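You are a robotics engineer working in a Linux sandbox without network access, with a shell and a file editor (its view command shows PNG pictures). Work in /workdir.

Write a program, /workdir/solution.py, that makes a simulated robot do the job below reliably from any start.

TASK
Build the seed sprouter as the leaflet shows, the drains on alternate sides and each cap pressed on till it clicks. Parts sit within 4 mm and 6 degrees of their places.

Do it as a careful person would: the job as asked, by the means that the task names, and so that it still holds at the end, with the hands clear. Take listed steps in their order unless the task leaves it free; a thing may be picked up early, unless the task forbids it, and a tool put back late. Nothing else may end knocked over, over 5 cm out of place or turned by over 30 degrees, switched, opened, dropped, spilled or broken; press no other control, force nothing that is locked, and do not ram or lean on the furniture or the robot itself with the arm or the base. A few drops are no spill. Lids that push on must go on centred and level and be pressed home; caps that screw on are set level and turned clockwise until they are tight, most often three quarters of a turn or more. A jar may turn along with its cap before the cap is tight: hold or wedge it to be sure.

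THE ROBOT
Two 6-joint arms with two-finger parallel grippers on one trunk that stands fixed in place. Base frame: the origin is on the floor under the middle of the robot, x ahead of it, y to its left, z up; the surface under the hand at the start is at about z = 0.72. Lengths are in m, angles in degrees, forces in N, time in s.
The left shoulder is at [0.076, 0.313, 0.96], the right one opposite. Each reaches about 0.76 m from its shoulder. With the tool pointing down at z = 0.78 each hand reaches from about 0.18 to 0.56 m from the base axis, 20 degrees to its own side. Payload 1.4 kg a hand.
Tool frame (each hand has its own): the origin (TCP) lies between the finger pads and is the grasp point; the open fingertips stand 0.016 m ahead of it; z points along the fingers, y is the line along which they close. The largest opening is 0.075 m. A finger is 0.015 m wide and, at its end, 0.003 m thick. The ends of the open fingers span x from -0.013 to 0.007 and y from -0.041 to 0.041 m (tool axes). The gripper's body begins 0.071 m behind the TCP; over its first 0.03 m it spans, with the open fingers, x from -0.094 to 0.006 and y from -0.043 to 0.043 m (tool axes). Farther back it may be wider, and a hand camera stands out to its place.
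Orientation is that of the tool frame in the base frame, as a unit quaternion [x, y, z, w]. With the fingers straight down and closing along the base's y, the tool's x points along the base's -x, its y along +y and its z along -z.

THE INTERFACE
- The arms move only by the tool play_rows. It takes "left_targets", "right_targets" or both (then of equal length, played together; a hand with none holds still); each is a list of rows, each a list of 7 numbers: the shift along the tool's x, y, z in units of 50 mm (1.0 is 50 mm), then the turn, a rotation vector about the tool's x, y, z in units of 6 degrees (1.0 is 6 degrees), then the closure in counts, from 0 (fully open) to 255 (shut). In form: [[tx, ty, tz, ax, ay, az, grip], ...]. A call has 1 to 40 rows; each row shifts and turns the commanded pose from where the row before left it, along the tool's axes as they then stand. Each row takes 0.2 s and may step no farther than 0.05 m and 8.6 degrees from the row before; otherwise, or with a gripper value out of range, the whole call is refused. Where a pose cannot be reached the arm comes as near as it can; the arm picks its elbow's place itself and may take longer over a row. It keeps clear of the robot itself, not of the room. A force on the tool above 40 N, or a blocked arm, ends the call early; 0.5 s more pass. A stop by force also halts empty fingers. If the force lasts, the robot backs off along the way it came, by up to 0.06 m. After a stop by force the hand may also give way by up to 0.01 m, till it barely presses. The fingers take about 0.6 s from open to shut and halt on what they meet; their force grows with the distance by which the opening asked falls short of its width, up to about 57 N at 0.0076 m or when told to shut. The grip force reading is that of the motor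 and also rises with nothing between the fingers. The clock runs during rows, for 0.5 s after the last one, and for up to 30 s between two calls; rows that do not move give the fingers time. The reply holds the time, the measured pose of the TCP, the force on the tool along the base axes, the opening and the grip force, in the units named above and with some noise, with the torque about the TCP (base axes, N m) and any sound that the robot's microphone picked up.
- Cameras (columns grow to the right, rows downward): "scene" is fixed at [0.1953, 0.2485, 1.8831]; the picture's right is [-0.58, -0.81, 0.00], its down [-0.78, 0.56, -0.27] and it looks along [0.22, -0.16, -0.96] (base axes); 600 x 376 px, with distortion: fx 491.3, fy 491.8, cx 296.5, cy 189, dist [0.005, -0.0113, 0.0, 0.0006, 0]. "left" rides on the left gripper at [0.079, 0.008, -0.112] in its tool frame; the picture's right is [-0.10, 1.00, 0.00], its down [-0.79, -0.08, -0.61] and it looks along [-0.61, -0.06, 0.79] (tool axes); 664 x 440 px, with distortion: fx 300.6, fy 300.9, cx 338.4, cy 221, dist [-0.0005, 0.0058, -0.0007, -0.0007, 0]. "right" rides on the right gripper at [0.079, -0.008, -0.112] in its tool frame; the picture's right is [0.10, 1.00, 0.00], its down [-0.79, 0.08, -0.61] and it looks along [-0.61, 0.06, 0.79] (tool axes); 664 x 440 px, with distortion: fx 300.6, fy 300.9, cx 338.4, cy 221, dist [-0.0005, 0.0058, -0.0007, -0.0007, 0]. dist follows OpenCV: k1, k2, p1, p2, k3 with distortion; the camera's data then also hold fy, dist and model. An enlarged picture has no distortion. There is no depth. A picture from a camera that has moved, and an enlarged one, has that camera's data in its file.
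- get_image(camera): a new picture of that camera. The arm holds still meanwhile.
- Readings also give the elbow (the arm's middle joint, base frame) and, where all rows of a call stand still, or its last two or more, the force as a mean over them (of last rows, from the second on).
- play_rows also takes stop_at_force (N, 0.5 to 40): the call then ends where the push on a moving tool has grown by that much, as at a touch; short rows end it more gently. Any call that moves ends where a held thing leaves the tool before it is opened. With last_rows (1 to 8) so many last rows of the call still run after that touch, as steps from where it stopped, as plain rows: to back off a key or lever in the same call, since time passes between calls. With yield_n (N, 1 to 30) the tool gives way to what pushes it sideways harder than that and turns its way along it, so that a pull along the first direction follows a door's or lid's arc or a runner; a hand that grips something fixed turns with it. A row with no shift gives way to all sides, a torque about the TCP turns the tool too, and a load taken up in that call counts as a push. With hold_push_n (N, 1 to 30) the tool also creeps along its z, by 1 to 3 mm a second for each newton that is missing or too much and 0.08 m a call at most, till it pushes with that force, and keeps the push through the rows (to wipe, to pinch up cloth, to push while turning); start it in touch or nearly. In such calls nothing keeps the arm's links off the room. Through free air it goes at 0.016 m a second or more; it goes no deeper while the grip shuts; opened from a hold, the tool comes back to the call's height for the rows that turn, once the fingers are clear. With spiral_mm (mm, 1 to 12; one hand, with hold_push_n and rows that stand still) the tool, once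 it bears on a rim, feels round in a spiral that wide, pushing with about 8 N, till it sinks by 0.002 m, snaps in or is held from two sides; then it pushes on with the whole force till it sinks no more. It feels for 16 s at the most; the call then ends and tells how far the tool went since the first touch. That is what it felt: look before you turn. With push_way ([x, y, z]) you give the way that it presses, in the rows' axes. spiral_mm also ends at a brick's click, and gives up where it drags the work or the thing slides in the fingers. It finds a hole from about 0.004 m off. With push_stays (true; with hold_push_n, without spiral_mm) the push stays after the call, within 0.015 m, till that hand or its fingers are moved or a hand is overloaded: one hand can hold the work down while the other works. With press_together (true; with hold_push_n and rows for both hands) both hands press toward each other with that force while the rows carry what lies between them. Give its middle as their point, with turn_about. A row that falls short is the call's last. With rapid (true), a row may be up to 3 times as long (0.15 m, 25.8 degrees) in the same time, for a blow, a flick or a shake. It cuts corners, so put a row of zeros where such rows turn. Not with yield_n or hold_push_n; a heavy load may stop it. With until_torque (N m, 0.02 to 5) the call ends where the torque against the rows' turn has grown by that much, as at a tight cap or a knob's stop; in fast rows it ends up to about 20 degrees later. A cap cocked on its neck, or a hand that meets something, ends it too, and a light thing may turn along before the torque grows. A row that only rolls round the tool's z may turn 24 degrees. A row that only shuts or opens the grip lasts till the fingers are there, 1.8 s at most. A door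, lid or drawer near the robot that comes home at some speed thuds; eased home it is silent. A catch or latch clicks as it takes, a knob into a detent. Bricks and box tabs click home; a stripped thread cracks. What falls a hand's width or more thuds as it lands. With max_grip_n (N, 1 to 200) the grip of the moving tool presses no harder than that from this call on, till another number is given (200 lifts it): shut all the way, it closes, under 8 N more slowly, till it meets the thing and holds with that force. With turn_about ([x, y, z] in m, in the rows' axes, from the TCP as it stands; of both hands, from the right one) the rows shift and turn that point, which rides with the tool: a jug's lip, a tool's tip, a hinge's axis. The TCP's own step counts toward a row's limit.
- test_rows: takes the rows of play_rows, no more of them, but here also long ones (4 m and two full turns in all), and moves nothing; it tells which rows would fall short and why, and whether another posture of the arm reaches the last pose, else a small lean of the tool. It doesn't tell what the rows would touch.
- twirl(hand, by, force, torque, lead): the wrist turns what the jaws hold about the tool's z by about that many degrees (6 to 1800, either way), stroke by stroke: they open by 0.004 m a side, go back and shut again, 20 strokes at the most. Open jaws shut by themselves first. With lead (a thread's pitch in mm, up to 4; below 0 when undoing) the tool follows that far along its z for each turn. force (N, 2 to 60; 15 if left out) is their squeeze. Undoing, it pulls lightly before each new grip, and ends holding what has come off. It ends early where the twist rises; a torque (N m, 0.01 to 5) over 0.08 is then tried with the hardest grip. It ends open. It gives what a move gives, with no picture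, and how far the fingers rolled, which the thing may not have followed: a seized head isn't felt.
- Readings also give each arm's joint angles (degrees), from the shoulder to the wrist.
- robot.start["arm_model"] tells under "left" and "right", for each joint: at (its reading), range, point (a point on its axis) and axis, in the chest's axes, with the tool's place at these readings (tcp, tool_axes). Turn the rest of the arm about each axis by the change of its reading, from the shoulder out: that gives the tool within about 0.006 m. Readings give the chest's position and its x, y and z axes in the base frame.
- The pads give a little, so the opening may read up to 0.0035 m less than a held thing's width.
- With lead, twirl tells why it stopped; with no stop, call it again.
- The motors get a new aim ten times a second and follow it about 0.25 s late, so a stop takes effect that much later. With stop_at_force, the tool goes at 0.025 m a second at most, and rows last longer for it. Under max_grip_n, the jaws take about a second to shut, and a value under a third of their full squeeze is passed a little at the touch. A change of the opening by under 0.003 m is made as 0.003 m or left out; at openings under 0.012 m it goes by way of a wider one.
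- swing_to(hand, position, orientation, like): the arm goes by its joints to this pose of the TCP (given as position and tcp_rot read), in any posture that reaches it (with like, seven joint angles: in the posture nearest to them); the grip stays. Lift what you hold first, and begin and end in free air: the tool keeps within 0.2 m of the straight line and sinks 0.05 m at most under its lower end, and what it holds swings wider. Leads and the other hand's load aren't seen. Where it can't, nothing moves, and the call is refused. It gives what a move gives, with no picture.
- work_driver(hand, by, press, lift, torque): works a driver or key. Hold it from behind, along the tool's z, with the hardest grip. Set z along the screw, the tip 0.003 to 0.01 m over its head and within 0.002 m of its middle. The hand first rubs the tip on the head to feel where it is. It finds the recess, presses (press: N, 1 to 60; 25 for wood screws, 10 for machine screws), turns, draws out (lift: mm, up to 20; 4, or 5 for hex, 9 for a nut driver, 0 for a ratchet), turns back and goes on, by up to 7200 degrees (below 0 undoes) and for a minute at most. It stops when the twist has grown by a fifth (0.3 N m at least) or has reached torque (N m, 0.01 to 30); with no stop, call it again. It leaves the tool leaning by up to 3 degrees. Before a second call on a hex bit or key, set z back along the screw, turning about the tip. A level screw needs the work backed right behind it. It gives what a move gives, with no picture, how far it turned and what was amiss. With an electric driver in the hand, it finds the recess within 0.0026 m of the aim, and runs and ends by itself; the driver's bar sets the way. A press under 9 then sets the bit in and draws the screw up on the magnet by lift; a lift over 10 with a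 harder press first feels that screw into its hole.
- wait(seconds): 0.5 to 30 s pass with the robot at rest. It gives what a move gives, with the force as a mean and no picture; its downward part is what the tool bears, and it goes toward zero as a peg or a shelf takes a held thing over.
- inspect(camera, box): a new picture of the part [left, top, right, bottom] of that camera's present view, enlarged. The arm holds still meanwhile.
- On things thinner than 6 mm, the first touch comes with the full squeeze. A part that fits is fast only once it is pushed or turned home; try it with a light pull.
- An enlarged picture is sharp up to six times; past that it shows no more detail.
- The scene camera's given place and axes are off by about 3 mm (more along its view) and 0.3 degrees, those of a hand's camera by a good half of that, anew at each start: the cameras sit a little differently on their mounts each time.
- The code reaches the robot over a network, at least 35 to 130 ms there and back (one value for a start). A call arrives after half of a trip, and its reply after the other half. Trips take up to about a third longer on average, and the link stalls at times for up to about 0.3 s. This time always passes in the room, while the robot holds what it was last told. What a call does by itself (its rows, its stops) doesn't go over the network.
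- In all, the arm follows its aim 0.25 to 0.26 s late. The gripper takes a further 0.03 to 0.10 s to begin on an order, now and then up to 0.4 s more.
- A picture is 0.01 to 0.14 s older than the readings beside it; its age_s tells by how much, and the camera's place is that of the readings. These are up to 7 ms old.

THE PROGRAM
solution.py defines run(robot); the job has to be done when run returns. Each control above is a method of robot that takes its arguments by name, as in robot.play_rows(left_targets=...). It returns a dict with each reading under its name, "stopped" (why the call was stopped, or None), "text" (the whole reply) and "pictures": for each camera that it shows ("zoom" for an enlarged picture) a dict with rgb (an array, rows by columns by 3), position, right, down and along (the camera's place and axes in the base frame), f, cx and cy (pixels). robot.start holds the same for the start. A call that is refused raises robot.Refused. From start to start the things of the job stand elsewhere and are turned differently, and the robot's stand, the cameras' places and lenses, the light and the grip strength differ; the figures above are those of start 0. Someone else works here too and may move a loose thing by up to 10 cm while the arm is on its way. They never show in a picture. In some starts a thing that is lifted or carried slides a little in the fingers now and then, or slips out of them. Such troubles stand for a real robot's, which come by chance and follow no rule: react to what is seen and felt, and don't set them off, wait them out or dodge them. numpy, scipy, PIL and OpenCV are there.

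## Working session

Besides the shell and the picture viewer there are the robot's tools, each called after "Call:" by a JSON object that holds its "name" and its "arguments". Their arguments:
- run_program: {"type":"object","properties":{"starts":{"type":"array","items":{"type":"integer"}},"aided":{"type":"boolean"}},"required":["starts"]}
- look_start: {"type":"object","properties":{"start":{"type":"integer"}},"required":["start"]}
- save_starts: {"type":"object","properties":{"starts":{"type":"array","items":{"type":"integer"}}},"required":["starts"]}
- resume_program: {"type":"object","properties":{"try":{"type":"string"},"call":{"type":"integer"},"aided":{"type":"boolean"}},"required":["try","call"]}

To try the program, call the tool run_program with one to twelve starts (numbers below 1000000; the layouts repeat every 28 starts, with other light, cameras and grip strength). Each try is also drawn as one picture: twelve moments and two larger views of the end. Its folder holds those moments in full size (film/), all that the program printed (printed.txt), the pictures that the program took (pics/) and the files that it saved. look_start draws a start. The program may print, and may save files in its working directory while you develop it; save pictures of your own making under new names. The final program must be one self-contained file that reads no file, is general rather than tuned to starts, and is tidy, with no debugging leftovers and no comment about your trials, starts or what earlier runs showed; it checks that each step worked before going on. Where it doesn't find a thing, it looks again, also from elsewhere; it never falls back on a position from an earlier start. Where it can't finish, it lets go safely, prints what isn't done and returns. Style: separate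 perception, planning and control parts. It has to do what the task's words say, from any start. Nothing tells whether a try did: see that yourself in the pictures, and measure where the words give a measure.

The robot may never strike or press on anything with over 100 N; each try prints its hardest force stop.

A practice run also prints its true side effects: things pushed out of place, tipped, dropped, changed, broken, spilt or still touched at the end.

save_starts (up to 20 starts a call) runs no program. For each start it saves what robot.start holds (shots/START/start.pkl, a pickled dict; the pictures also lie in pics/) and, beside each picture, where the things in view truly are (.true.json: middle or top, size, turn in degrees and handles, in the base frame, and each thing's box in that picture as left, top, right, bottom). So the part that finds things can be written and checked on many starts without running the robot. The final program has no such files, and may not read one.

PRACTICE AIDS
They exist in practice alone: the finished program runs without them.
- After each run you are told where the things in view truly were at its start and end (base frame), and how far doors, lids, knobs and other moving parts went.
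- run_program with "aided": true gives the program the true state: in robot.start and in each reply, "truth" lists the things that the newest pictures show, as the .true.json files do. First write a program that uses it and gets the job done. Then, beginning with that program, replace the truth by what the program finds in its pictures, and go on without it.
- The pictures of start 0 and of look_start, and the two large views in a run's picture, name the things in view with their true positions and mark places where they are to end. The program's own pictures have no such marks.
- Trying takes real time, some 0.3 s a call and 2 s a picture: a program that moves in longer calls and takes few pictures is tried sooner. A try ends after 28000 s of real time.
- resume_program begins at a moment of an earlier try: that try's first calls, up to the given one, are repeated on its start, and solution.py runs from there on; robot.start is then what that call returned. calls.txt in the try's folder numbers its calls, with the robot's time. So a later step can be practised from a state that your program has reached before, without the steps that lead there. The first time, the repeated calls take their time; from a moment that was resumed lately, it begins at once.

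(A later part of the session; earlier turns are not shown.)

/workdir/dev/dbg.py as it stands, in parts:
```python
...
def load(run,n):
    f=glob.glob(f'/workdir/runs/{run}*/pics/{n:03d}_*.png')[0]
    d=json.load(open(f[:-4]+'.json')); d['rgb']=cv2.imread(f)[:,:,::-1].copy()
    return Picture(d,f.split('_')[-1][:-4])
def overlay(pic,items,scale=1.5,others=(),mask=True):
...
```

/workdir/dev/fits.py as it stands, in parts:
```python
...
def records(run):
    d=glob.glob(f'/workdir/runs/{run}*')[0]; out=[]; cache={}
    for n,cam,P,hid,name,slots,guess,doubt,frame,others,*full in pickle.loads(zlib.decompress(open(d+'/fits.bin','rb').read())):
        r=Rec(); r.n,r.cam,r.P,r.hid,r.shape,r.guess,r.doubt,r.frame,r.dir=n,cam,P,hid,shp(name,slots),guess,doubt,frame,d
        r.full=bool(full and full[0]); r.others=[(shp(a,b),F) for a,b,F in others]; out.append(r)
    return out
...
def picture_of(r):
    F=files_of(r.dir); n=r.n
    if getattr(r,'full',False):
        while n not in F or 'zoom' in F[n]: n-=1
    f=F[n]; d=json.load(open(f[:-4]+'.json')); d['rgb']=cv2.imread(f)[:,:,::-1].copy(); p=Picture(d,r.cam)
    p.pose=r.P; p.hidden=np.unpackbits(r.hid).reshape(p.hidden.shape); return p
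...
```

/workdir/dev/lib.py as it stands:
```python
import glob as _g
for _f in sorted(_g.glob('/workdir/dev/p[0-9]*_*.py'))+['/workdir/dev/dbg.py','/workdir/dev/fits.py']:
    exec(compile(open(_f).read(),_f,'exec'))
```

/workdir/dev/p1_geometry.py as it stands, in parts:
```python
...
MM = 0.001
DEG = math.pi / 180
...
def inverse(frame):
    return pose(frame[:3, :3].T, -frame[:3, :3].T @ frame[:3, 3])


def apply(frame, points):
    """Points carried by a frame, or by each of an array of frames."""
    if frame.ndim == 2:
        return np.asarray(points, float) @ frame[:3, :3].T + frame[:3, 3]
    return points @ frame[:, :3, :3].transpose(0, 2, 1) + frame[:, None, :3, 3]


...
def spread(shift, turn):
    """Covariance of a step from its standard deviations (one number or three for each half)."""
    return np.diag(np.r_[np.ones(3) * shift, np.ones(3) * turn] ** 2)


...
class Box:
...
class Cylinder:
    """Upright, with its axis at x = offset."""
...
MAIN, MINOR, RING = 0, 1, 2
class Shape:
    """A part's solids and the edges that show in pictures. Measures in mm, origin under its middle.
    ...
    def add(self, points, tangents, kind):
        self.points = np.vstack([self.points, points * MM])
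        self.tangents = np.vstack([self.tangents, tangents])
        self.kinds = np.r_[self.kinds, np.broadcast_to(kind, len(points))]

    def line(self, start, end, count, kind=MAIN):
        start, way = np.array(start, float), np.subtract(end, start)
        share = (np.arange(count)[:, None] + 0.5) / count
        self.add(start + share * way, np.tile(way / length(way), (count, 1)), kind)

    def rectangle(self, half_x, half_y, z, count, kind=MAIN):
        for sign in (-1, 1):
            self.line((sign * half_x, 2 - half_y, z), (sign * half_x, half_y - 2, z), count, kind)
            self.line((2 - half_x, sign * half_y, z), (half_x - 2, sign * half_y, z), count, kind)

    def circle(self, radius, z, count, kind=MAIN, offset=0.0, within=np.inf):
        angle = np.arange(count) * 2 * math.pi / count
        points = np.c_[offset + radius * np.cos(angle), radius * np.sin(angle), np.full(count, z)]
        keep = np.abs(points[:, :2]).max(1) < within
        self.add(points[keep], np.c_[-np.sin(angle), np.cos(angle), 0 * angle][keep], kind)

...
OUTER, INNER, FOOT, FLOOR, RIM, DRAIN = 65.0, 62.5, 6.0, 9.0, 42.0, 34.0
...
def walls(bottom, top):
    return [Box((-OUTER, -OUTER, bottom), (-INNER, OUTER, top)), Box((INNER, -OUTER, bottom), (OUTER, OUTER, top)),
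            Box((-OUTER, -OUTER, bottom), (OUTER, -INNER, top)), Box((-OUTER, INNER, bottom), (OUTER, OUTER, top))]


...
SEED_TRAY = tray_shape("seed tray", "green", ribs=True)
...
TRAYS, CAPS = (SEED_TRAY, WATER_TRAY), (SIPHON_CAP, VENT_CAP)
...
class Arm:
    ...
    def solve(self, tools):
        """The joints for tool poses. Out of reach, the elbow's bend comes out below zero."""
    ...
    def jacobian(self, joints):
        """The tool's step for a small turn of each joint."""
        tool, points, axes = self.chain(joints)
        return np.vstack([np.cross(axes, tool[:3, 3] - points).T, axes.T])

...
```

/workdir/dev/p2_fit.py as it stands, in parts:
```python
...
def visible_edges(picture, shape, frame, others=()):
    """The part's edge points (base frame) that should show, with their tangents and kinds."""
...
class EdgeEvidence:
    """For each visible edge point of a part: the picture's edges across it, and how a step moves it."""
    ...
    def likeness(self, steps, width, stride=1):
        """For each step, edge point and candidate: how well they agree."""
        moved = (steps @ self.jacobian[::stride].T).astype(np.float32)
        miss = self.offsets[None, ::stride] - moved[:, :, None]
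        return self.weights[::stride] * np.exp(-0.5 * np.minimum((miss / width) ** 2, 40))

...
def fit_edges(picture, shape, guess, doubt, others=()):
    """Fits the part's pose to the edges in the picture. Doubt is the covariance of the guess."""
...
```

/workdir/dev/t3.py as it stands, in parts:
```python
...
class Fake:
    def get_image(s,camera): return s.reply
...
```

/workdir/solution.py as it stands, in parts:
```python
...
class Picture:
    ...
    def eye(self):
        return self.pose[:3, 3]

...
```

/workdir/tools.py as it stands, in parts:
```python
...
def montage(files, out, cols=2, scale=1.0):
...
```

View /workdir/tmp/a.png

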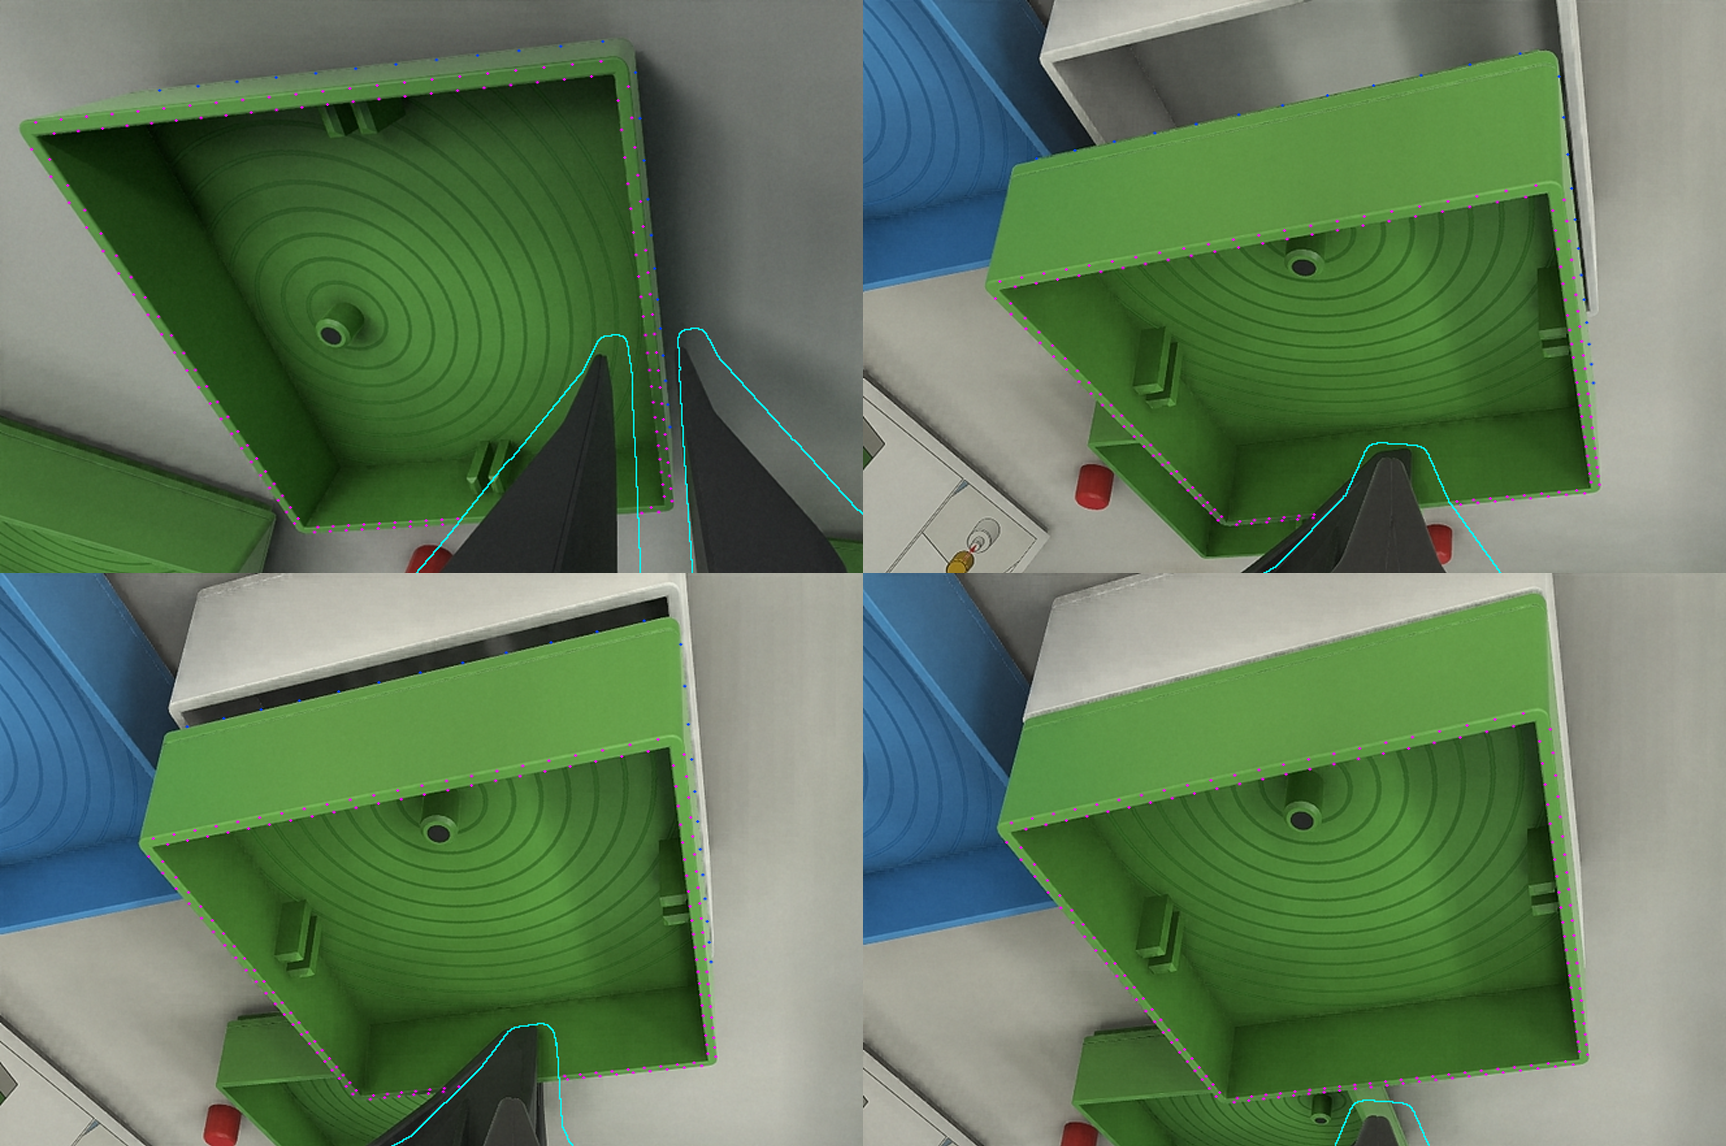

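```bash
cd /workdir && tail -62 runs/009_start2/trace.txt | cut -c1-260; python3 -c "
import json,glob
f=sorted(glob.glob('shots/2/pics/*scene*.true.json'))[0]; d=json.load(open(f)); print(json.dumps(d)[:900])"
```

```text
 242  186.6    TEXT left joints allow a turn about the tool's z of: [90.0, -150.0]
 243  186.6      fit l x1.4 seed tray n93 m0.82 0.00 r0.56 [0.3 0.6 0.7|0.0 0.0 0.1] sd [1.5 1.5 1.4|0.6 0.6 0.6]
 244  186.6      fit r x6.0 siphon cap n36 m0.93 0.00 r0.00 [-0.4 -0.1 -0.5|0.0 -0.1 -0.4] sd [1.3 1.1 1.1|1.0 1.1 26.8]
 244  186.6   bring to 15.0 from [-0.1 -0.8 15.2|-0.0 -0.1 -0.2]
 245  187.6    play l 1 d=0.8 g255 z=93.0 F [3.2, -2.8, 0.4] o=17.4  
 245  187.6    TEXT left joints allow a turn about the tool's z of: [90.0, -150.0]
 246  188.6    play l 1 d=0.8 g255 z=94.5 F [-3.9, 4.2, 0.3] o=17.4  
 246  188.6    TEXT left joints allow a turn about the tool's z of: [90.0, -150.0]
 247  189.3    play l 1 d=1.2 g255 z=94.6 F [-2.6, 2.9, 0.9] o=17.4  
 247  189.3    TEXT left joints allow a turn about the tool's z of: [90.0, -150.0]
 248  190.1    play l 1 d=1.6 g255 z=94.2 F [-4.4, 4.2, 0.0] o=17.4  
 248  190.1    TEXT left joints allow a turn about the tool's z of: [90.0, -150.0]
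 249  190.1      fit l x1.4 seed tray n94 m0.84 0.00 r0.55 [0.1 0.6 -0.9|0.1 0.1 0.1] sd [1.1 1.1 1.0|0.5 0.6 0.5]
 250  190.1      fit r x6.0 siphon cap n35 m0.89 0.00 r0.00 [0.3 0.0 0.3|0.0 -0.2 -0.1] sd [1.3 1.0 1.1|1.0 1.0 26.8]
 250  190.1      fit r x6.0 siphon cap n34 m0.93 0.00 r0.00 [0.1 -0.1 0.4|0.0 -0.3 -0.2] sd [2.0 4.2 4.4|6.8 2.6 26.8]
 250  190.1   bring to 15.0 from [-0.3 -0.8 16.2|0.0 0.0 -0.1]
 251  191.1    play l 1 d=1.5 g255 z=93.2 F [-2.9, 3.8, 0.0] o=17.4  
 251  191.1    TEXT left joints allow a turn about the tool's z of: [90.0, -150.0]
 252  191.8    play l 1 d=0.7 g255 z=92.7 F [-3.3, 2.9, 0.1] o=17.4  
 252  191.8    TEXT left joints allow a turn about the tool's z of: [90.0, -150.0]
 253  191.8      fit l x1.4 seed tray n93 m0.82 0.00 r0.55 [0.2 0.4 0.1|0.1 0.0 0.1] sd [0.8 0.8 0.8|0.4 0.5 0.4]
 254  191.8      fit r x6.0 siphon cap n35 m0.93 0.00 r0.00 [0.0 -0.1 0.0|0.1 -0.1 -0.2] sd [1.3 1.0 1.1|1.0 1.0 26.8]
 254  191.8   bring to 15.0 from [-0.2 -0.7 15.0|0.1 0.1 -0.2]
 255  192.9    play l 1 d=0.8 g255 z=90.8 F [4.9, -5.6, 0.5] o=17.4  
 255  192.9    TEXT left joints allow a turn about the tool's z of: [90.0, -150.0]
 256  193.7    play l 1 d=2.0 g255 z=92.5 F [1.8, -1.3, -1.6] o=17.4  
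 256  193.7    TEXT left joints allow a turn about the tool's z of: [90.0, -150.0]
 257  194.5    play l 1 d=0.4 g255 z=91.0 F [3.7, -2.6, -0.2] o=17.4  
 257  194.5    TEXT left joints allow a turn about the tool's z of: [90.0, -150.0]
 258  195.2    play l 1 d=1.9 g255 z=92.5 F [-1.0, 0.6, -1.0] o=17.4  
 258  195.2    TEXT left joints allow a turn about the tool's z of: [90.0, -150.0]
 259  195.2      fit l x1.4 seed tray n93 m0.84 0.00 r0.52 [0.5 0.0 0.9|-0.1 -0.0 0.1] sd [1.0 1.0 1.0|0.5 0.5 0.4]
 260  195.2      fit r x6.0 siphon cap n35 m0.91 0.00 r0.00 [-0.0 -0.1 -0.2|0.1 -0.1 -0.2] sd [1.4 1.0 1.2|1.0 1.0 26.8]
 260  195.2   bring to 9.0 from [-0.4 0.2 14.2|-0.1 0.1 0.2]
 261  196.5    play l 2 d=5.2 g255 z=91.0 F [1.5, -1.5, -0.1] o=17.4  
 261  196.5    TEXT left joints allow a turn about the tool's z of: [90.0, -150.0]
 262  214.5    play l 10 d=0.0 g255 z=79.0 F [-4.2, 3.5, 8.3] o=17.4 {'hold_push_n': 25, 'push_way': [0.1919896640689598, -0.012537124879158217, 0.9813168649271511], 'spiral_mm': 3} 
 262  214.5    TEXT left joints allow a turn about the tool's z of: [90.0, -150.0] / the left tool went since the first touch: [0.0005, 0.0, 0.0001]
 263  214.5      fit r x6.0 siphon cap n36 m0.74 0.00 r0.00 [-0.6 0.9 0.4|0.1 -0.0 -0.2] sd [1.6 1.3 1.4|1.0 1.0 26.8]
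 263  214.5      fit r x6.0 siphon cap n34 m0.79 0.00 r0.00 [-0.7 1.0 0.5|1.4 0.4 -0.9] sd [2.2 4.2 4.5|6.8 2.7 26.8]
 264  214.5      fit l x1.2 seed tray n93 m0.83 0.00 r0.54 [-0.8 -0.0 -1.9|0.2 0.2 0.0] sd [1.0 0.8 0.9|0.5 0.5 0.4]
 264  214.5   let go at [0.2 1.1 2.2|0.2 0.6 0.5]
 265  215.9    play l 2 d=0.0 g163 z=75.2 F [-2.5, 2.2, 3.2] o=27.5  
 265  215.9    TEXT left joints allow a turn about the tool's z of: [90.0, -150.0]
 266  217.7    play l 6 d=60.0 g163 z=128.6 F [1.8, -1.5, -1.0] o=27.5  
 266  217.7    TEXT left joints allow a turn about the tool's z of: [90.0, -150.0]
 267  218.4    play l 1 d=6.7 g163 z=135.0 F [-0.1, -0.4, -1.4] o=27.5  
 267  218.4    TEXT left joints allow a turn about the tool's z of: [90.0, -150.0]
 268  218.4      fit r x2.9 seed tray n166 m0.70 0.84 r0.39 [1.5 -0.2 1.6|0.1 -0.3 0.0] sd [1.4 1.2 1.2|0.5 0.4 0.5]
 268  218.4      fit r x2.9 seed tray n166 m0.68 0.91 r0.41 [1.7 -0.2 1.5|0.2 -0.3 0.0] sd [4.5 4.4 1.2|0.5 0.4 2.9]
 269  218.4      fit l x1.9 seed tray n102 m0.78 0.00 r0.59 [-0.6 -0.7 2.1|0.2 -0.2 0.1] sd [2.5 2.5 2.2|0.8 0.8 0.8]
 270  218.4      fit r x6.0 siphon cap n87 m0.93 0.00 r0.00 [0.1 -0.0 0.8|-0.4 -0.4 -0.3] sd [1.7 1.6 1.7|1.7 1.7 26.8]
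 271  218.4      fit l x5.8 siphon cap n86 m0.84 0.00 r0.00 [-0.6 0.4 0.5|0.1 -0.2 0.1] sd [1.3 0.8 1.1|1.1 1.3 26.7]
 271  218.4      fit l x5.8 siphon cap n86 m0.91 0.00 r0.00 [-0.7 1.3 2.4|-0.3 -0.4 0.1] sd [3.1 3.0 3.0|3.0 3.1 26.8]
 271  218.4 DONE siphon cap rel [-0.1 1.2 2.6|0.1 0.2 -1.7] at (422,-35,53.4 y-75.8 t0.4)
 272  222.7    play l 16 d=460.7 g163 z=271.9 F [2.3, -0.4, 1.2] o=27.5  
 272  222.7    TEXT left joints allow a turn about the tool's z of: [130.0, -120.0]
 273  225.9    play r 13 d=342.1 g255 z=269.1 F [-0.9, 1.0, -1.5] o=0.0  
 273  225.9    TEXT right joints allow a turn about the tool's z of: [130.0, -120.0]
 274  226.7    play r 1 d=3.5 g255 z=272.3 F [-3.1, 0.0, -1.9] o=0.0  
 274  226.7    TEXT right joints allow a turn about the tool's z of: [130.0, -120.0]
 274  226.7 END cpu 32
{"time_s": 0.0, "things": [{"name": "green seed tray", "centre": [0.524, 0.18, 0.741], "size": [0.13, 0.13, 0.042], "yaw": 178.0, "tilt": 0, "foot_top_z": [0.72, 0.762], "box": [207, 144, 277, 215]}, {"name": "white tray divider", "centre": [0.501, -0.271, 0.739], "size": [0.003, 0.122, 0.022], "yaw": -81.0, "tilt": 0, "foot_top_z": [0.728, 0.75], "box": [393, 93, 425, 133]}, {"name": "green seed tray", "centre": [0.331, 0.286, 0.741], "size": [0.13, 0.13, 0.042], "yaw": -57.0, "tilt": 0, "foot_top_z": [0.72, 0.762], "box": [195, 233, 273, 310]}, {"name": "white tray divider", "centre": [0.507, -0.311, 0.739], "size": [0.003, 0.122, 0.022], "yaw": -81.0, "tilt": 0, "foot_top_z": [0.728, 0.75], "box": [405, 84, 438, 125]}, {"name": "green seed tray", "centre": [0.414, 0.521, 0.741], "size": [0.13, 0.13, 0.042], "yaw": -71.0, "tilt": 0, "foot_top_z": [0.72, 0.762], "box": [87, 243, 169, 31
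```

```bash
cd /workdir && grep -v "^ *[0-9]* *[0-9.]* *fit\|play" runs/009_start1/trace.txt | cut -c1-330 | tail -75
```

```text
 295  222.9    TEXT right joints allow a turn about the tool's z of: [70.0, -170.0]
 296  223.7    TEXT right joints allow a turn about the tool's z of: [70.0, -170.0]
 297  224.4    TEXT right joints allow a turn about the tool's z of: [70.0, -170.0]
 299  224.4   bring to 24.0 from [0.7 0.3 24.7|-0.3 -0.1 -0.2]
 300  225.5    TEXT right joints allow a turn about the tool's z of: [70.0, -170.0]
 301  226.2    TEXT right joints allow a turn about the tool's z of: [70.0, -170.0]
 302  227.0    TEXT right joints allow a turn about the tool's z of: [70.0, -170.0]
 303  227.8    TEXT right joints allow a turn about the tool's z of: [70.0, -170.0]
 305  227.8   bring to 18.0 from [-0.0 0.0 22.8|-0.2 0.1 0.0]
 306  229.2    TEXT right joints allow a turn about the tool's z of: [70.0, -170.0]
 306  229.2   bring to -1.5 from [0.2 -0.2 21.4|-0.1 0.1 -0.2]
 307  231.3    TEXT right joints allow a turn about the tool's z of: [70.0, -170.0]
 309  231.3   let go at [0.4 0.4 4.3|0.1 -0.5 0.4]
 310  233.6    TEXT right joints allow a turn about the tool's z of: [70.0, -170.0]
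 311  235.3    TEXT right joints allow a turn about the tool's z of: [70.0, -70.0]
 312  236.1    TEXT right joints allow a turn about the tool's z of: [70.0, -80.0]
 316  236.1 DONE divider rel [2.1 -0.7 1.1|-1.6 0.2 0.1] at (428,48,49.0 y88.5 t1.8)
 316  236.1 TAKE siphon cap (234,318,0.0 y-0.2 t0.0) left lean 0 cost 2.0 
 317  241.3    TEXT right joints allow a turn about the tool's z of: [130.0, -120.0]
 318  242.1    TEXT right joints allow a turn about the tool's z of: [130.0, -120.0]
 319  243.2    TEXT left joints allow a turn about the tool's z of: [90.0, -150.0]
 320  248.2    TEXT left joints allow a turn about the tool's z of: [190.0, -40.0]
 321  248.9    TEXT left joints allow a turn about the tool's z of: [190.0, -40.0]
 323  250.4    TEXT left joints allow a turn about the tool's z of: [180.0, -20.0]
 324  251.2    TEXT left joints allow a turn about the tool's z of: [180.0, -30.0]
 326  252.4    TEXT left joints allow a turn about the tool's z of: [20.0, -30.0]
 328  253.7    TEXT left joints allow a turn about the tool's z of: [20.0, -30.0]
 330  255.8    TEXT left joints allow a turn about the tool's z of: [200.0, -50.0]
 331  255.8  held off plan [0.2 -0.9 -0.4|-0.2 -0.4 0.9]
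 331  255.8 INSTALL siphon cap on (426,49,38.9 y-91.6 t0.2)
 332  256.8    TEXT right joints allow a turn about the tool's z of: [130.0, -120.0]
 332  256.8   lookout [-298. -144.  227.]
 333  261.0    TEXT right joints allow a turn about the tool's z of: [110.0, -130.0]
 334  261.8    TEXT right joints allow a turn about the tool's z of: [110.0, -130.0]
 336  268.7    TEXT left joints allow a turn about the tool's z of: [60.0, -170.0]
 337  268.7   bring to 60.0 from [-1.5 -0.6 61.4|0.2 0.1 0.1]
 338  269.5    TEXT left joints allow a turn about the tool's z of: [60.0, -170.0]
 340  269.5   bring to 25.0 from [-0.0 2.1 57.3|0.1 -1.0 1.4]
 341  271.1    TEXT left joints allow a turn about the tool's z of: [60.0, -170.0]
 342  271.9    TEXT left joints allow a turn about the tool's z of: [60.0, -170.0]
 343  272.6    TEXT left joints allow a turn about the tool's z of: [60.0, -170.0]
 344  273.4    TEXT left joints allow a turn about the tool's z of: [60.0, -170.0]
 346  273.4   bring to 25.0 from [-1.4 1.3 23.8|-0.2 -0.2 0.2]
 347  274.3    TEXT left joints allow a turn about the tool's z of: [60.0, -170.0]
 348  275.1    TEXT left joints allow a turn about the tool's z of: [60.0, -170.0]
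 349  275.8    TEXT left joints allow a turn about the tool's z of: [60.0, -170.0]
 350  276.6    TEXT left joints allow a turn about the tool's z of: [60.0, -170.0]
 352  276.6   bring to 15.0 from [-0.5 1.0 24.0|0.1 -0.0 0.2]
 353  277.5    TEXT left joints allow a turn about the tool's z of: [60.0, -170.0]
 354  278.4    TEXT left joints allow a turn about the tool's z of: [60.0, -170.0]
 355  279.1    TEXT left joints allow a turn about the tool's z of: [60.0, -170.0]
 356  279.9    TEXT left joints allow a turn about the tool's z of: [60.0, -170.0]
 358  279.9   bring to 15.0 from [-1.1 0.7 13.3|-0.0 0.2 0.1]
 359  280.8    TEXT left joints allow a turn about the tool's z of: [60.0, -170.0]
 360  281.6    TEXT left joints allow a turn about the tool's z of: [60.0, -170.0]
 361  282.3    TEXT left joints allow a turn about the tool's z of: [60.0, -170.0]
 362  283.1    TEXT left joints allow a turn about the tool's z of: [60.0, -170.0]
 364  283.1   bring to 15.0 from [1.1 -0.6 17.0|-0.0 -0.3 0.2]
 365  284.0    TEXT left joints allow a turn about the tool's z of: [60.0, -170.0]
 366  284.8    TEXT left joints allow a turn about the tool's z of: [60.0, -170.0]
 367  285.8    TEXT left joints allow a turn about the tool's z of: [60.0, -170.0]
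 368  286.5    TEXT left joints allow a turn about the tool's z of: [60.0, -170.0]
 370  286.5   bring to 9.0 from [-0.3 0.6 13.7|0.1 -0.0 0.0]
 371  287.6    TEXT left joints allow a turn about the tool's z of: [60.0, -170.0]
 372  305.4    TEXT left joints allow a turn about the tool's z of: [60.0, -170.0] / the left tool went since the first touch: [-0.0001, 0.0004, -0.0001]
 374  305.4   let go at [0.4 1.4 2.9|0.7 -0.9 0.1]
 375  306.8    TEXT left joints allow a turn about the tool's z of: [60.0, -170.0]
 376  308.5    TEXT left joints allow a turn about the tool's z of: [60.0, -170.0]
 377  309.3    TEXT left joints allow a turn about the tool's z of: [60.0, -170.0]
 381  309.3 DONE siphon cap rel [0.2 1.7 5.3|-0.0 -0.2 0.9] at (425,16,53.5 y-165.8 t0.3)
 382  314.1    TEXT left joints allow a turn about the tool's z of: [120.0, -120.0]
 383  314.9    TEXT left joints allow a turn about the tool's z of: [120.0, -130.0]
 384  318.0    TEXT right joints allow a turn about the tool's z of: [120.0, -120.0]
 385  318.9    TEXT right joints allow a turn about the tool's z of: [130.0, -120.0]
 385  318.9 END cpu 65
```

```bash
cd /workdir && cat > dev/e5.py <<'P'
import numpy as np
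from scipy.spatial.transform import Rotation as R
def run(robot):
    T=open('trace.txt','w')
    st={'r':robot.start}
    p0=np.array(robot.start['left_position']); R0=R.from_quat(robot.start['left_tcp_rot']).as_matrix()
    cmd=np.zeros(3)
    def show(tag,r):
        st['r']=r
        ex=[l for l in r['text'].split('\n') if not l.startswith(('left_','right_','chest','time_s')) and 'joints allow' not in l]
        print('%-14s t%.1f cmd'%(tag,r['time_s']),np.round(cmd,1),'read',np.round((np.array(r['left_position'])-p0)*1000,1),'F',r['left_force'],r['stopped'] or '',' / '.join(ex)[:300],file=T,flush=True)
    def mv(d,n=1,still=0,g=255,**k):
        d=np.array(d,float); cmd[:]+=d
        Rn=R.from_quat(st['r']['left_tcp_rot']).as_matrix()
        t=Rn.T@d/50/n
        rows=[[*map(float,t),0,0,0,g]]*n+[[0,0,0,0,0,0,g]]*still
        show('mv %d+%d'%(n,still),robot.play_rows(left_targets=rows,**k))
    show('start',robot.start)
    print(robot.start['text'],file=T)
    show('wait',robot.wait(seconds=1))
    mv([0,0,0]); mv([0,0,0],1,3)
    mv([0,0,25],3)
    show('wait',robot.wait(seconds=1))
    mv([0,0,0]); mv([0,0,0]); mv([0,0,0],1,5)
    for ax in range(3):
        for s in (1,-1):
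            for i in range(4): mv(np.eye(3)[ax]*s*0.7)
    for ax in range(3):
        for s in (1,-1):
            for i in range(2): mv(np.eye(3)[ax]*s*1.5,1,3)
    for ax in range(3):
        for s in (1,-1):
            mv(np.eye(3)[ax]*s*6,3); mv([0,0,0])
    for i in range(3):
        d=np.array([0,0,4.])-(np.array(st['r']['left_position'])-p0)*1000
        mv(d*(1 if i==0 else 0.5),3)
    for i in range(14): mv([0,0,-2.5],1,1)
    r=robot.get_image(camera='right'); print([t for t in r['truth'] if t['centre'][2]>0.745],file=T)
    robot.inspect(camera='right',box=[200,100,500,300])
P
cp dev/e5.py solution.py
```

```text
(no output)
```

Call:
{"name": "resume_program", "arguments": {"try": "009_start2", "call": 261, "aided": true}}

```text
start 2: the program ran to its end; ended at 269 s after 75 calls; force stops 0; side effects: sprout cap1 is still touched; picture: runs/010_start2/film.png
truly, at the start (base frame, m): green seed tray middle [0.524, 0.18, 0.741], turned 178.0 degrees; white tray divider middle [0.501, -0.271, 0.739], turned -81.0 degrees; green seed tray middle [0.331, 0.286, 0.741], turned -57.0 degrees; white tray divider middle [0.507, -0.311, 0.739], turned -81.0 degrees; green seed tray middle [0.414, 0.521, 0.741], turned -71.0 degrees; white tray divider middle [0.514, -0.35, 0.739], turned -81.0 degrees; blue water tray middle [0.57, -0.062, 0.741], turned 1.0 degrees; sprouter lid middle [0.319, -0.183, 0.74], turned 155.0 degrees; red siphon cap middle [0.521, 0.401, 0.73], turned 29.0 degrees; red siphon cap middle [0.469, 0.314, 0.73], turned 118.0 degrees; red siphon cap middle [0.494, 0.356, 0.73], turned 18.0 degrees; red siphon cap middle [0.645, 0.205, 0.73], turned -82.0 degrees; yellow vent cap middle [0.671, 0.369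, 0.728], turned 132.0 degrees; white drip dish middle [0.422, 0.0, 0.743], turned -90.0 degrees; divider holder middle [0.507, -0.311, 0.728], turned -81.0 degrees
truly, at the end (base frame, m): green seed tray middle [0.524, 0.18, 0.741], turned 178.0 degrees; white tray divider middle [0.425, 0.001, 0.781], turned -89.0 degrees; green seed tray middle [0.424, 0.001, 0.78], turned -89.0 degrees; white tray divider middle [0.507, -0.311, 0.739], turned -81.0 degrees; green seed tray middle [0.414, 0.521, 0.741], turned -71.0 degrees; white tray divider middle [0.514, -0.35, 0.739], turned -81.0 degrees; blue water tray middle [0.57, -0.062, 0.741], turned 1.0 degrees; sprouter lid middle [0.319, -0.183, 0.74], turned 155.0 degrees; red siphon cap middle [0.521, 0.401, 0.73], turned 29.0 degrees; red siphon cap middle [0.425, -0.032, 0.78], turned 46.0 degrees; red siphon cap middle [0.494, 0.356, 0.73], turned 18.0 degrees; red siphon cap middle [0.645, 0.205, 0.73], turned -82.0 degrees; yellow vent cap middle [0.671, 0.369, 0.728], turned 132.0 degrees; white drip dish middle [0.423, 0.001, 0.743], turned -89.0 degrees; divider holder middle [0.507, -0.311, 0.728], turned -81.0 degrees; sprouter leaflet middle [0.793, 0.05, 0.853], turned -96.0 degrees
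```

```bash
cd /workdir && cat runs/010_start2/trace.txt | cut -c1-900
```

```text
start          t196.5 cmd [0. 0. 0.] read [0. 0. 0.] F [1.4, -2.0, 1.2]  
time_s: 196.5
left_position: [0.4234, -0.0428, 0.8111]
left_tcp_rot: [0.582, 0.805, -0.052, 0.099]
left_force: [1.4, -2.0, 1.2]
left_torque: [0.0, 0.04, 0.01]
left_opening: 0.0174
left_finger_force: 57.9
left_joint angles: [44.3, 56.3, 0.0, 59.1, 52.4, 85.8, -27.0]
left_elbow: [0.232, 0.1331, 1.1061]
right_position: [0.2475, -0.0319, 0.9342]
right_tcp_rot: [-0.39, 0.849, 0.143, 0.326]
right_force: [0.0, 0.4, 0.6]
right_torque: [-0.08, 0.02, 0.0]
right_opening: 0.0
right_finger_force: 44.2
right_joint angles: [57.3, -13.1, 0.0, 133.9, 17.9, 95.9, 5.8]
right_elbow: [0.0382, -0.3342, 1.2171]
left joints allow a turn about the tool's z of: [90.0, -150.0]
chest position: [0.0001, -0.0002, 0.9602]
chest axes: [[1.0, 0.0, 0.0], [0.0, 1.0, 0.0], [0.0, 0.0, 1.0]]
wait           t198.0 cmd [0. 0. 0.] read [-0.1  0.1 -0.1] F [0.3, -1.2, 0.9]  
mv 1+0         t198.8 cmd [0. 0. 0.] read [-0.1  0.1 -0.2] F [0.5, -0.5, 0.1]  
mv 1+3         t200.2 cmd [0. 0. 0.] read [-0.1  0.2 -0.2] F [0.5, -1.0, 1.3]  
mv 3+0         t201.3 cmd [ 0.  0. 25.] read [-0.1  0.7 19.9] F [-0.2, -0.6, -1.5]  
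wait           t202.8 cmd [ 0.  0. 25.] read [ 0.   0.7 20.1] F [1.4, -0.5, -1.6]  
mv 1+0         t203.6 cmd [ 0.  0. 25.] read [ 0.   0.6 20.2] F [0.0, -0.8, -1.9]  
mv 1+0         t204.4 cmd [ 0.  0. 25.] read [ 0.   0.6 20.3] F [0.5, -0.7, -1.5]  
mv 1+5         t206.1 cmd [ 0.  0. 25.] read [ 0.1  0.5 20.4] F [0.2, -0.3, -1.4]  
mv 1+0         t206.9 cmd [ 0.7  0.  25. ] read [ 1.4 -0.3 22.2] F [-3.0, 2.7, 0.1]  
mv 1+0         t207.6 cmd [ 1.4  0.  25. ] read [ 1.4 -0.3 22.3] F [-3.2, 1.3, -0.9]  
mv 1+0         t208.4 cmd [ 2.1  0.  25. ] read [ 2.  -0.2 23.2] F [-3.4, 3.4, 0.4]  
mv 1+0         t209.1 cmd [ 2.8  0.  25. ] read [ 2.9 -0.4 23.2] F [-4.0, 3.5, -0.5]  
mv 1+0         t209.9 cmd [ 2.1  0.  25. ] read [ 3.  -0.4 23.2] F [-4.0, 2.5, -0.2]  
mv 1+0         t210.6 cmd [ 1.4  0.  25. ] read [ 1.1  0.5 21.7] F [2.3, -2.2, -0.7]  
mv 1+0         t211.4 cmd [ 0.7  0.  25. ] read [ 1.   0.6 22. ] F [-0.8, 0.8, -0.5]  
mv 1+0         t212.2 cmd [-0.  0. 25.] read [-0.9  0.7 21.2] F [4.5, -3.9, -0.1]  
mv 1+0         t212.9 cmd [-0.   0.7 25. ] read [-0.9  0.8 21.2] F [2.7, -3.3, -0.1]  
mv 1+0         t213.7 cmd [-0.   1.4 25. ] read [-1.2  1.8 21.2] F [1.7, -2.6, -1.0]  
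mv 1+0         t214.5 cmd [-0.   2.1 25. ] read [-1.   2.7 21.1] F [4.1, -4.3, -0.3]  
mv 1+0         t215.3 cmd [-0.   2.8 25. ] read [-0.8  3.1 21.6] F [4.1, -4.6, -0.5]  
mv 1+0         t216.1 cmd [-0.   2.1 25. ] read [-0.9  3.1 21.5] F [5.2, -3.3, 0.4]  
mv 1+0         t216.8 cmd [-0.   1.4 25. ] read [ 0.1  1.5 23.3] F [-2.0, 1.7, -1.1]  
mv 1+0         t217.6 cmd [-0.   0.7 25. ] read [ 0.1  1.5 23.4] F [-1.7, 1.3, 0.0]  
mv 1+0         t218.3 cmd [-0. -0. 25.] read [ 1.3 -0.2 24.5] F [-3.4, 3.2, -0.7]  
mv 1+0         t219.1 cmd [-0.  -0.  25.7] read [ 1.1 -0.4 24.6] F [-3.8, 3.4, -0.1]  
mv 1+0         t219.8 cmd [-0.  -0.  26.4] read [ 1.1 -0.4 24.6] F [-2.6, 2.5, 0.6]  
mv 1+0         t220.6 cmd [-0.  -0.  27.1] read [ 0.7 -0.7 25.6] F [-1.7, 1.5, -0.9]  
mv 1+0         t221.3 cmd [-0.  -0.  27.8] read [ 0.7 -0.7 25.6] F [-1.1, 2.1, 0.2]  
mv 1+0         t222.1 cmd [-0.  -0.  27.1] read [ 0.7 -0.7 25.5] F [-0.5, 1.6, -0.4]  
mv 1+0         t222.8 cmd [-0.  -0.  26.4] read [-1.1  0.4 23.6] F [4.0, -3.4, -0.1]  
mv 1+0         t223.6 cmd [-0.  -0.  25.7] read [-1.2  0.5 23.5] F [3.1, -2.6, 0.3]  
mv 1+0         t224.3 cmd [-0. -0. 25.] read [-0.9 -0.1 23.5] F [-3.1, 2.9, 0.1]  
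mv 1+3         t225.7 cmd [ 1.5 -0.  25. ] read [ 0.4  0.5 24.3] F [-0.5, 0.8, -0.4]  
mv 1+3         t227.1 cmd [ 3. -0. 25.] read [ 2.3 -0.6 24. ] F [-3.0, 3.8, 0.1]  
mv 1+3         t228.6 cmd [ 1.5 -0.  25. ] read [ 1.9 -1.  24.1] F [-0.4, 0.1, 1.0]  
mv 1+3         t230.0 cmd [ 0. -0. 25.] read [-0.6  0.6 21.7] F [2.4, -2.0, 0.4]  
mv 1+3         t231.3 cmd [ 0.   1.5 25. ] read [-1.3  1.9 21. ] F [3.5, -3.5, -0.9]  
mv 1+3         t232.7 cmd [ 0.  3. 25.] read [-0.9  3.  21.4] F [3.1, -2.6, -0.3]  
mv 1+3         t234.0 cmd [ 0.   1.5 25. ] read [ 0.1  0.6 23.5] F [-2.0, 2.5, -0.4]  
mv 1+3         t235.4 cmd [ 0.  0. 25.] read [ 0.4 -0.6 24.5] F [1.9, 0.1, 0.5]  
mv 1+3         t236.7 cmd [ 0.   0.  26.5] read [ 0.  -0.4 24.6] F [-1.3, 1.1, 0.2]  
mv 1+3         t238.1 cmd [ 0.  0. 28.] read [ 0.5 -0.9 26.9] F [-4.1, 4.2, -0.4]  
mv 1+3         t239.4 cmd [ 0.   0.  26.5] read [ 0.4 -0.9 26.7] F [-1.0, 0.7, 1.2]  
mv 1+3         t240.8 cmd [ 0.  0. 25.] read [ 0.3 -0.5 23.8] F [-3.0, 3.7, 0.1]  
mv 3+0         t241.9 cmd [ 6.  0. 25.] read [ 7.5 -0.8 24.7] F [-4.4, 4.3, -0.9]  
mv 1+0         t242.7 cmd [ 6.  0. 25.] read [ 7.6 -0.8 24.7] F [-3.4, 3.6, -0.1]  
mv 3+0         t243.9 cmd [ 0.  0. 25.] read [-0.8  1.2 21.3] F [4.5, -4.2, -1.1]  
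mv 1+0         t244.6 cmd [ 0.  0. 25.] read [-0.8  1.2 21.3] F [3.0, -4.1, 0.0]  
mv 3+0         t245.8 cmd [ 0.  6. 25.] read [-1.3  6.5 20.8] F [2.6, -2.6, 0.5]  
mv 1+0         t246.5 cmd [ 0.  6. 25.] read [-1.3  6.5 20.8] F [3.4, -3.4, 0.3]  
mv 3+0         t247.7 cmd [ 0.  0. 25.] read [ 1.  -0.1 24.9] F [-5.4, 5.3, 0.0]  
mv 1+0         t248.4 cmd [ 0.  0. 25.] read [ 0.9 -0.5 25. ] F [-3.4, 4.0, 0.6]  
mv 3+0         t249.6 cmd [ 0.  0. 31.] read [ 0.6  1.3 27.6] F [-2.5, 2.0, -1.0]  
mv 1+0         t250.3 cmd [ 0.  0. 31.] read [ 0.6  1.2 27.8] F [0.0, 1.2, -1.7]  
mv 3+0         t251.5 cmd [ 0.  0. 25.] read [ 0.1 -0.1 24.9] F [1.2, 0.1, 0.8]  
mv 1+0         t252.3 cmd [ 0.  0. 25.] read [ 0.1 -0.1 24.9] F [-0.2, 0.1, 0.7]  
mv 3+0         t253.4 cmd [-0.1  0.1  4.1] read [-0.1 -0.2  3.3] F [1.2, -0.3, 1.2]  
mv 3+0         t254.6 cmd [-0.   0.2  4.5] read [-0.8  0.8  1.8] F [1.7, -2.1, -0.2]  
mv 3+0         t255.7 cmd [ 0.4 -0.2  5.6] read [-1.2  0.7  1.9] F [2.7, -3.2, -1.5]  
mv 1+1         t256.7 cmd [ 0.4 -0.2  3.1] read [-0.8  0.2  1.6] F [-1.2, 2.1, -0.7]  
mv 1+1         t257.6 cmd [ 0.4 -0.2  0.6] read [-1.1  0.4 -0.8] F [-2.8, 3.2, 1.1]  
mv 1+1         t258.6 cmd [ 0.4 -0.2 -1.9] read [-1.   0.9 -1.7] F [-2.8, 2.5, 2.8]  
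mv 1+1         t259.5 cmd [ 0.4 -0.2 -4.4] read [-1.1  0.3 -2.3] F [-4.4, 3.8, 4.7]  
mv 1+1         t260.5 cmd [ 0.4 -0.2 -6.9] read [-1.2  0.6 -5.5] F [-0.9, 0.1, 2.3]  
mv 1+1         t261.4 cmd [ 0.4 -0.2 -9.4] read [ -1.1   0.8 -10.5] F [-4.0, 2.7, 0.2]  
mv 1+1         t262.4 cmd [  0.4  -0.2 -11.9] read [ -1.2   0.9 -10.9] F [2.9, -3.1, 6.8]  
mv 1+1         t263.5 cmd [  0.4  -0.2 -14.4] read [ -1.5   0.8 -11.6] F [0.4, -0.8, 9.4]  
mv 1+1         t264.4 cmd [  0.4  -0.2 -16.9] read [ -1.5   1.  -12.1] F [2.1, -2.4, 9.9]  
mv 1+1         t265.4 cmd [  0.4  -0.2 -19.4] read [ -1.9   0.3 -12.6] F [0.6, -1.1, 13.8]  
mv 1+1         t266.3 cmd [  0.4  -0.2 -21.9] read [ -1.9   0.9 -14.1] F [1.1, -1.6, 17.3]  heard: snap
mv 1+1         t267.3 cmd [  0.4  -0.2 -24.4] read [ -1.7   1.2 -14.5] F [-1.1, 0.9, 17.8]  
mv 1+1         t268.2 cmd [  0.4  -0.2 -26.9] read [ -2.3   1.  -15.1] F [-2.7, 1.7, 19.5]  
mv 1+1         t269.2 cmd [  0.4  -0.2 -29.4] read [ -2.3   0.9 -15.6] F [-3.3, 2.7, 22.7]  
[{'name': 'white tray divider', 'centre': [0.425, 0.001, 0.781], 'size': [0.003, 0.122, 0.022], 'yaw': -89.0, 'tilt': 0, 'foot_top_z': [0.77, 0.792]}, {'name': 'green seed tray', 'centre': [0.424, 0.001, 0.78], 'size': [0.13, 0.13, 0.042], 'yaw': -89.0, 'tilt': 0, 'foot_top_z': [0.759, 0.801]}, {'name': 'red siphon cap', 'centre': [0.425, -0.032, 0.78], 'size': [0.019, 0.019, 0.02], 'yaw': 46.0, 'tilt': 0, 'foot_top_z': [0.77, 0.79]}, {'name': 'sprouter leaflet', 'centre': [0.793, 0.05, 0.853], 'size': [0.42, 0.193, 0.265], 'yaw': -96.0, 'tilt': 0, 'foot_top_z': [0.72, 0.985]}]
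```

```bash
cd /workdir
cd dev && cat > c2.py <<'P'
from lib import *
names='outer ztop inner zbot outerb floor r0 pitch dx dz dr corner'.split()
p0=np.array([64.9,41.9,62.5,6.1,64.9,11,11.9,7.45,34,23.5,3,64.6])
def model(p):
    outer,ztop,inner,zbot,outerb,floor,r0,pitch,dx,dz,dr,corner=p
    s=Shape('t','green',(130,130,42),walls(7,41.5)+[Box((-65,-65,7),(65,65,10.5)),Cylinder(5,10,21,34),Box((-6,54,10),(6,INNER,32)),Box((-6,-INNER,10),(6,-54,32))])
    s.solids[:4]=[Box((-64.2,-64.2,7.5),(-63,64.2,41)),Box((63,-64.2,7.5),(64.2,64.2,41)),Box((-64.2,-64.2,7.5),(64.2,-63,41)),Box((-64.2,63,7.5),(64.2,64.2,41))]
    s.solids[4]=Box((-64,-64,7.5),(64,64,10))
    s.rectangle(outer,outer,ztop,30); s.rectangle(inner,inner,42,30); s.rectangle(outerb,outerb,zbot,20,MINOR)
    for x,y in itertools.product((-1,1),repeat=2): s.line((x*corner,y*corner,10),(x*corner,y*corner,38),6,MINOR)
    s.circle(dr,dz,16,MINOR,dx)
    for ring in range(11):
        n=24+4*ring; a=np.arange(n)*2*np.pi/n; r=11.9+7.45*ring
        keep=np.maximum(np.abs(34+r*np.cos(a)),np.abs(r*np.sin(a)))<58; r=r0+pitch*ring
        s.add(np.c_[dx+r*np.cos(a),r*np.sin(a),0*a+floor][keep],np.c_[-np.sin(a),np.cos(a),0*a][keep],RING)
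    return s
data=[]
for run in ('009_start2','009_start1'):
    R=records(run); last={r.n:r for r in R if r.shape in TRAYS and r.cam!='scene' and r.n>70}
    for r in list(last.values()):
        try: p=picture_of(r)
        except Exception: continue
        if not p.lens.any() and r.shape is SEED_TRAY: data.append([r,p,r.frame])
print(len(data)); p=p0.copy()
for it in range(5):
    s=model(p); D=np.stack([(model(p+0.01*e).points-s.points)/0.01 for e in np.eye(len(p))],-1); tree=cKDTree(s.points)
    H=np.zeros((len(p),)*2); g=np.zeros(len(p)); q=[]
    for d in data:
        r,pic,F=d
        f=fit_edges(pic,s,F,spread(2*MM,1*DEG) if it<2 else spread(0.6*MM,0.3*DEG),r.others); d[2]=F=f.frame; q.append((f.main,f.minor,f.rings))
        if f.main<0.65 or f.seen<120: continue
        ev=EdgeEvidence(pic,s,F,spread(0.3*MM,0.1*DEG),r.others); P,_,_=visible_edges(pic,s,F,r.others); idx=tree.query(apply(inverse(F),P))[1]
        J=np.c_[ev.jacobian,np.einsum('ni,ij,njk->nk',ev.jacobian[:,:3],F[:3,:3],D[idx])]
        like=ev.likeness(np.zeros((1,6)),1.5 if it<3 else 1.0)[0]; sh=like/(like.sum(1,keepdims=True)+0.15)
        A=(J.T*sh.sum(1))@J; b=(sh*ev.offsets).sum(1)@J
        K=A[6:,:6]@np.linalg.inv(A[:6,:6]+1e-3*np.eye(6)); H+=A[6:,6:]-K@A[:6,6:]; g+=b[6:]-K@b[:6]
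    pr=np.diag([100,3,3,1,1e4,1,1,1,1,1,1,1.])*3
    p+=np.linalg.solve(H+pr,g+pr@(p0-p))
    print(np.round(np.mean(q,0),3),' '.join('%s=%.2f'%x for x in zip(names,p)),flush=True)
print(np.round(np.sqrt(np.diag(np.linalg.inv(H+pr))),3))
ims=[overlay(pic,[(s,F)],1.3,r.others) for r,pic,F in data[3::len(data)//4][:4]]
montage(ims,'/workdir/tmp/a.png',2)
P
rm -f ../tmp/a.png; time python3 c2.py
```

```text
95
[0.788 0.476 0.613] outer=64.88 ztop=42.10 inner=62.25 zbot=6.80 outerb=64.90 floor=11.39 r0=11.77 pitch=7.35 dx=33.20 dz=23.66 dr=3.31 corner=64.39
[0.875 0.49  0.761] outer=64.82 ztop=42.09 inner=62.10 zbot=7.17 outerb=64.90 floor=11.52 r0=11.73 pitch=7.33 dx=33.00 dz=23.66 dr=3.54 corner=64.26
[0.889 0.533 0.767] outer=64.80 ztop=42.02 inner=62.02 zbot=7.34 outerb=64.90 floor=11.55 r0=11.71 pitch=7.32 dx=32.93 dz=23.57 dr=3.71 corner=64.18
[0.904 0.585 0.767] outer=64.83 ztop=41.95 inner=61.98 zbot=7.50 outerb=64.90 floor=11.59 r0=11.70 pitch=7.31 dx=32.89 dz=23.45 dr=3.91 corner=64.11
[0.912 0.63  0.768] outer=64.84 ztop=41.92 inner=61.97 zbot=7.55 outerb=64.90 floor=11.60 r0=11.70 pitch=7.31 dx=32.88 dz=23.41 dr=3.97 corner=64.09
[0.015 0.009 0.014 0.038 0.006 0.012 0.006 0.002 0.011 0.024 0.013 0.016]
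real	0m37.209s
user	1m10.603s
sys	0m0.535s
```

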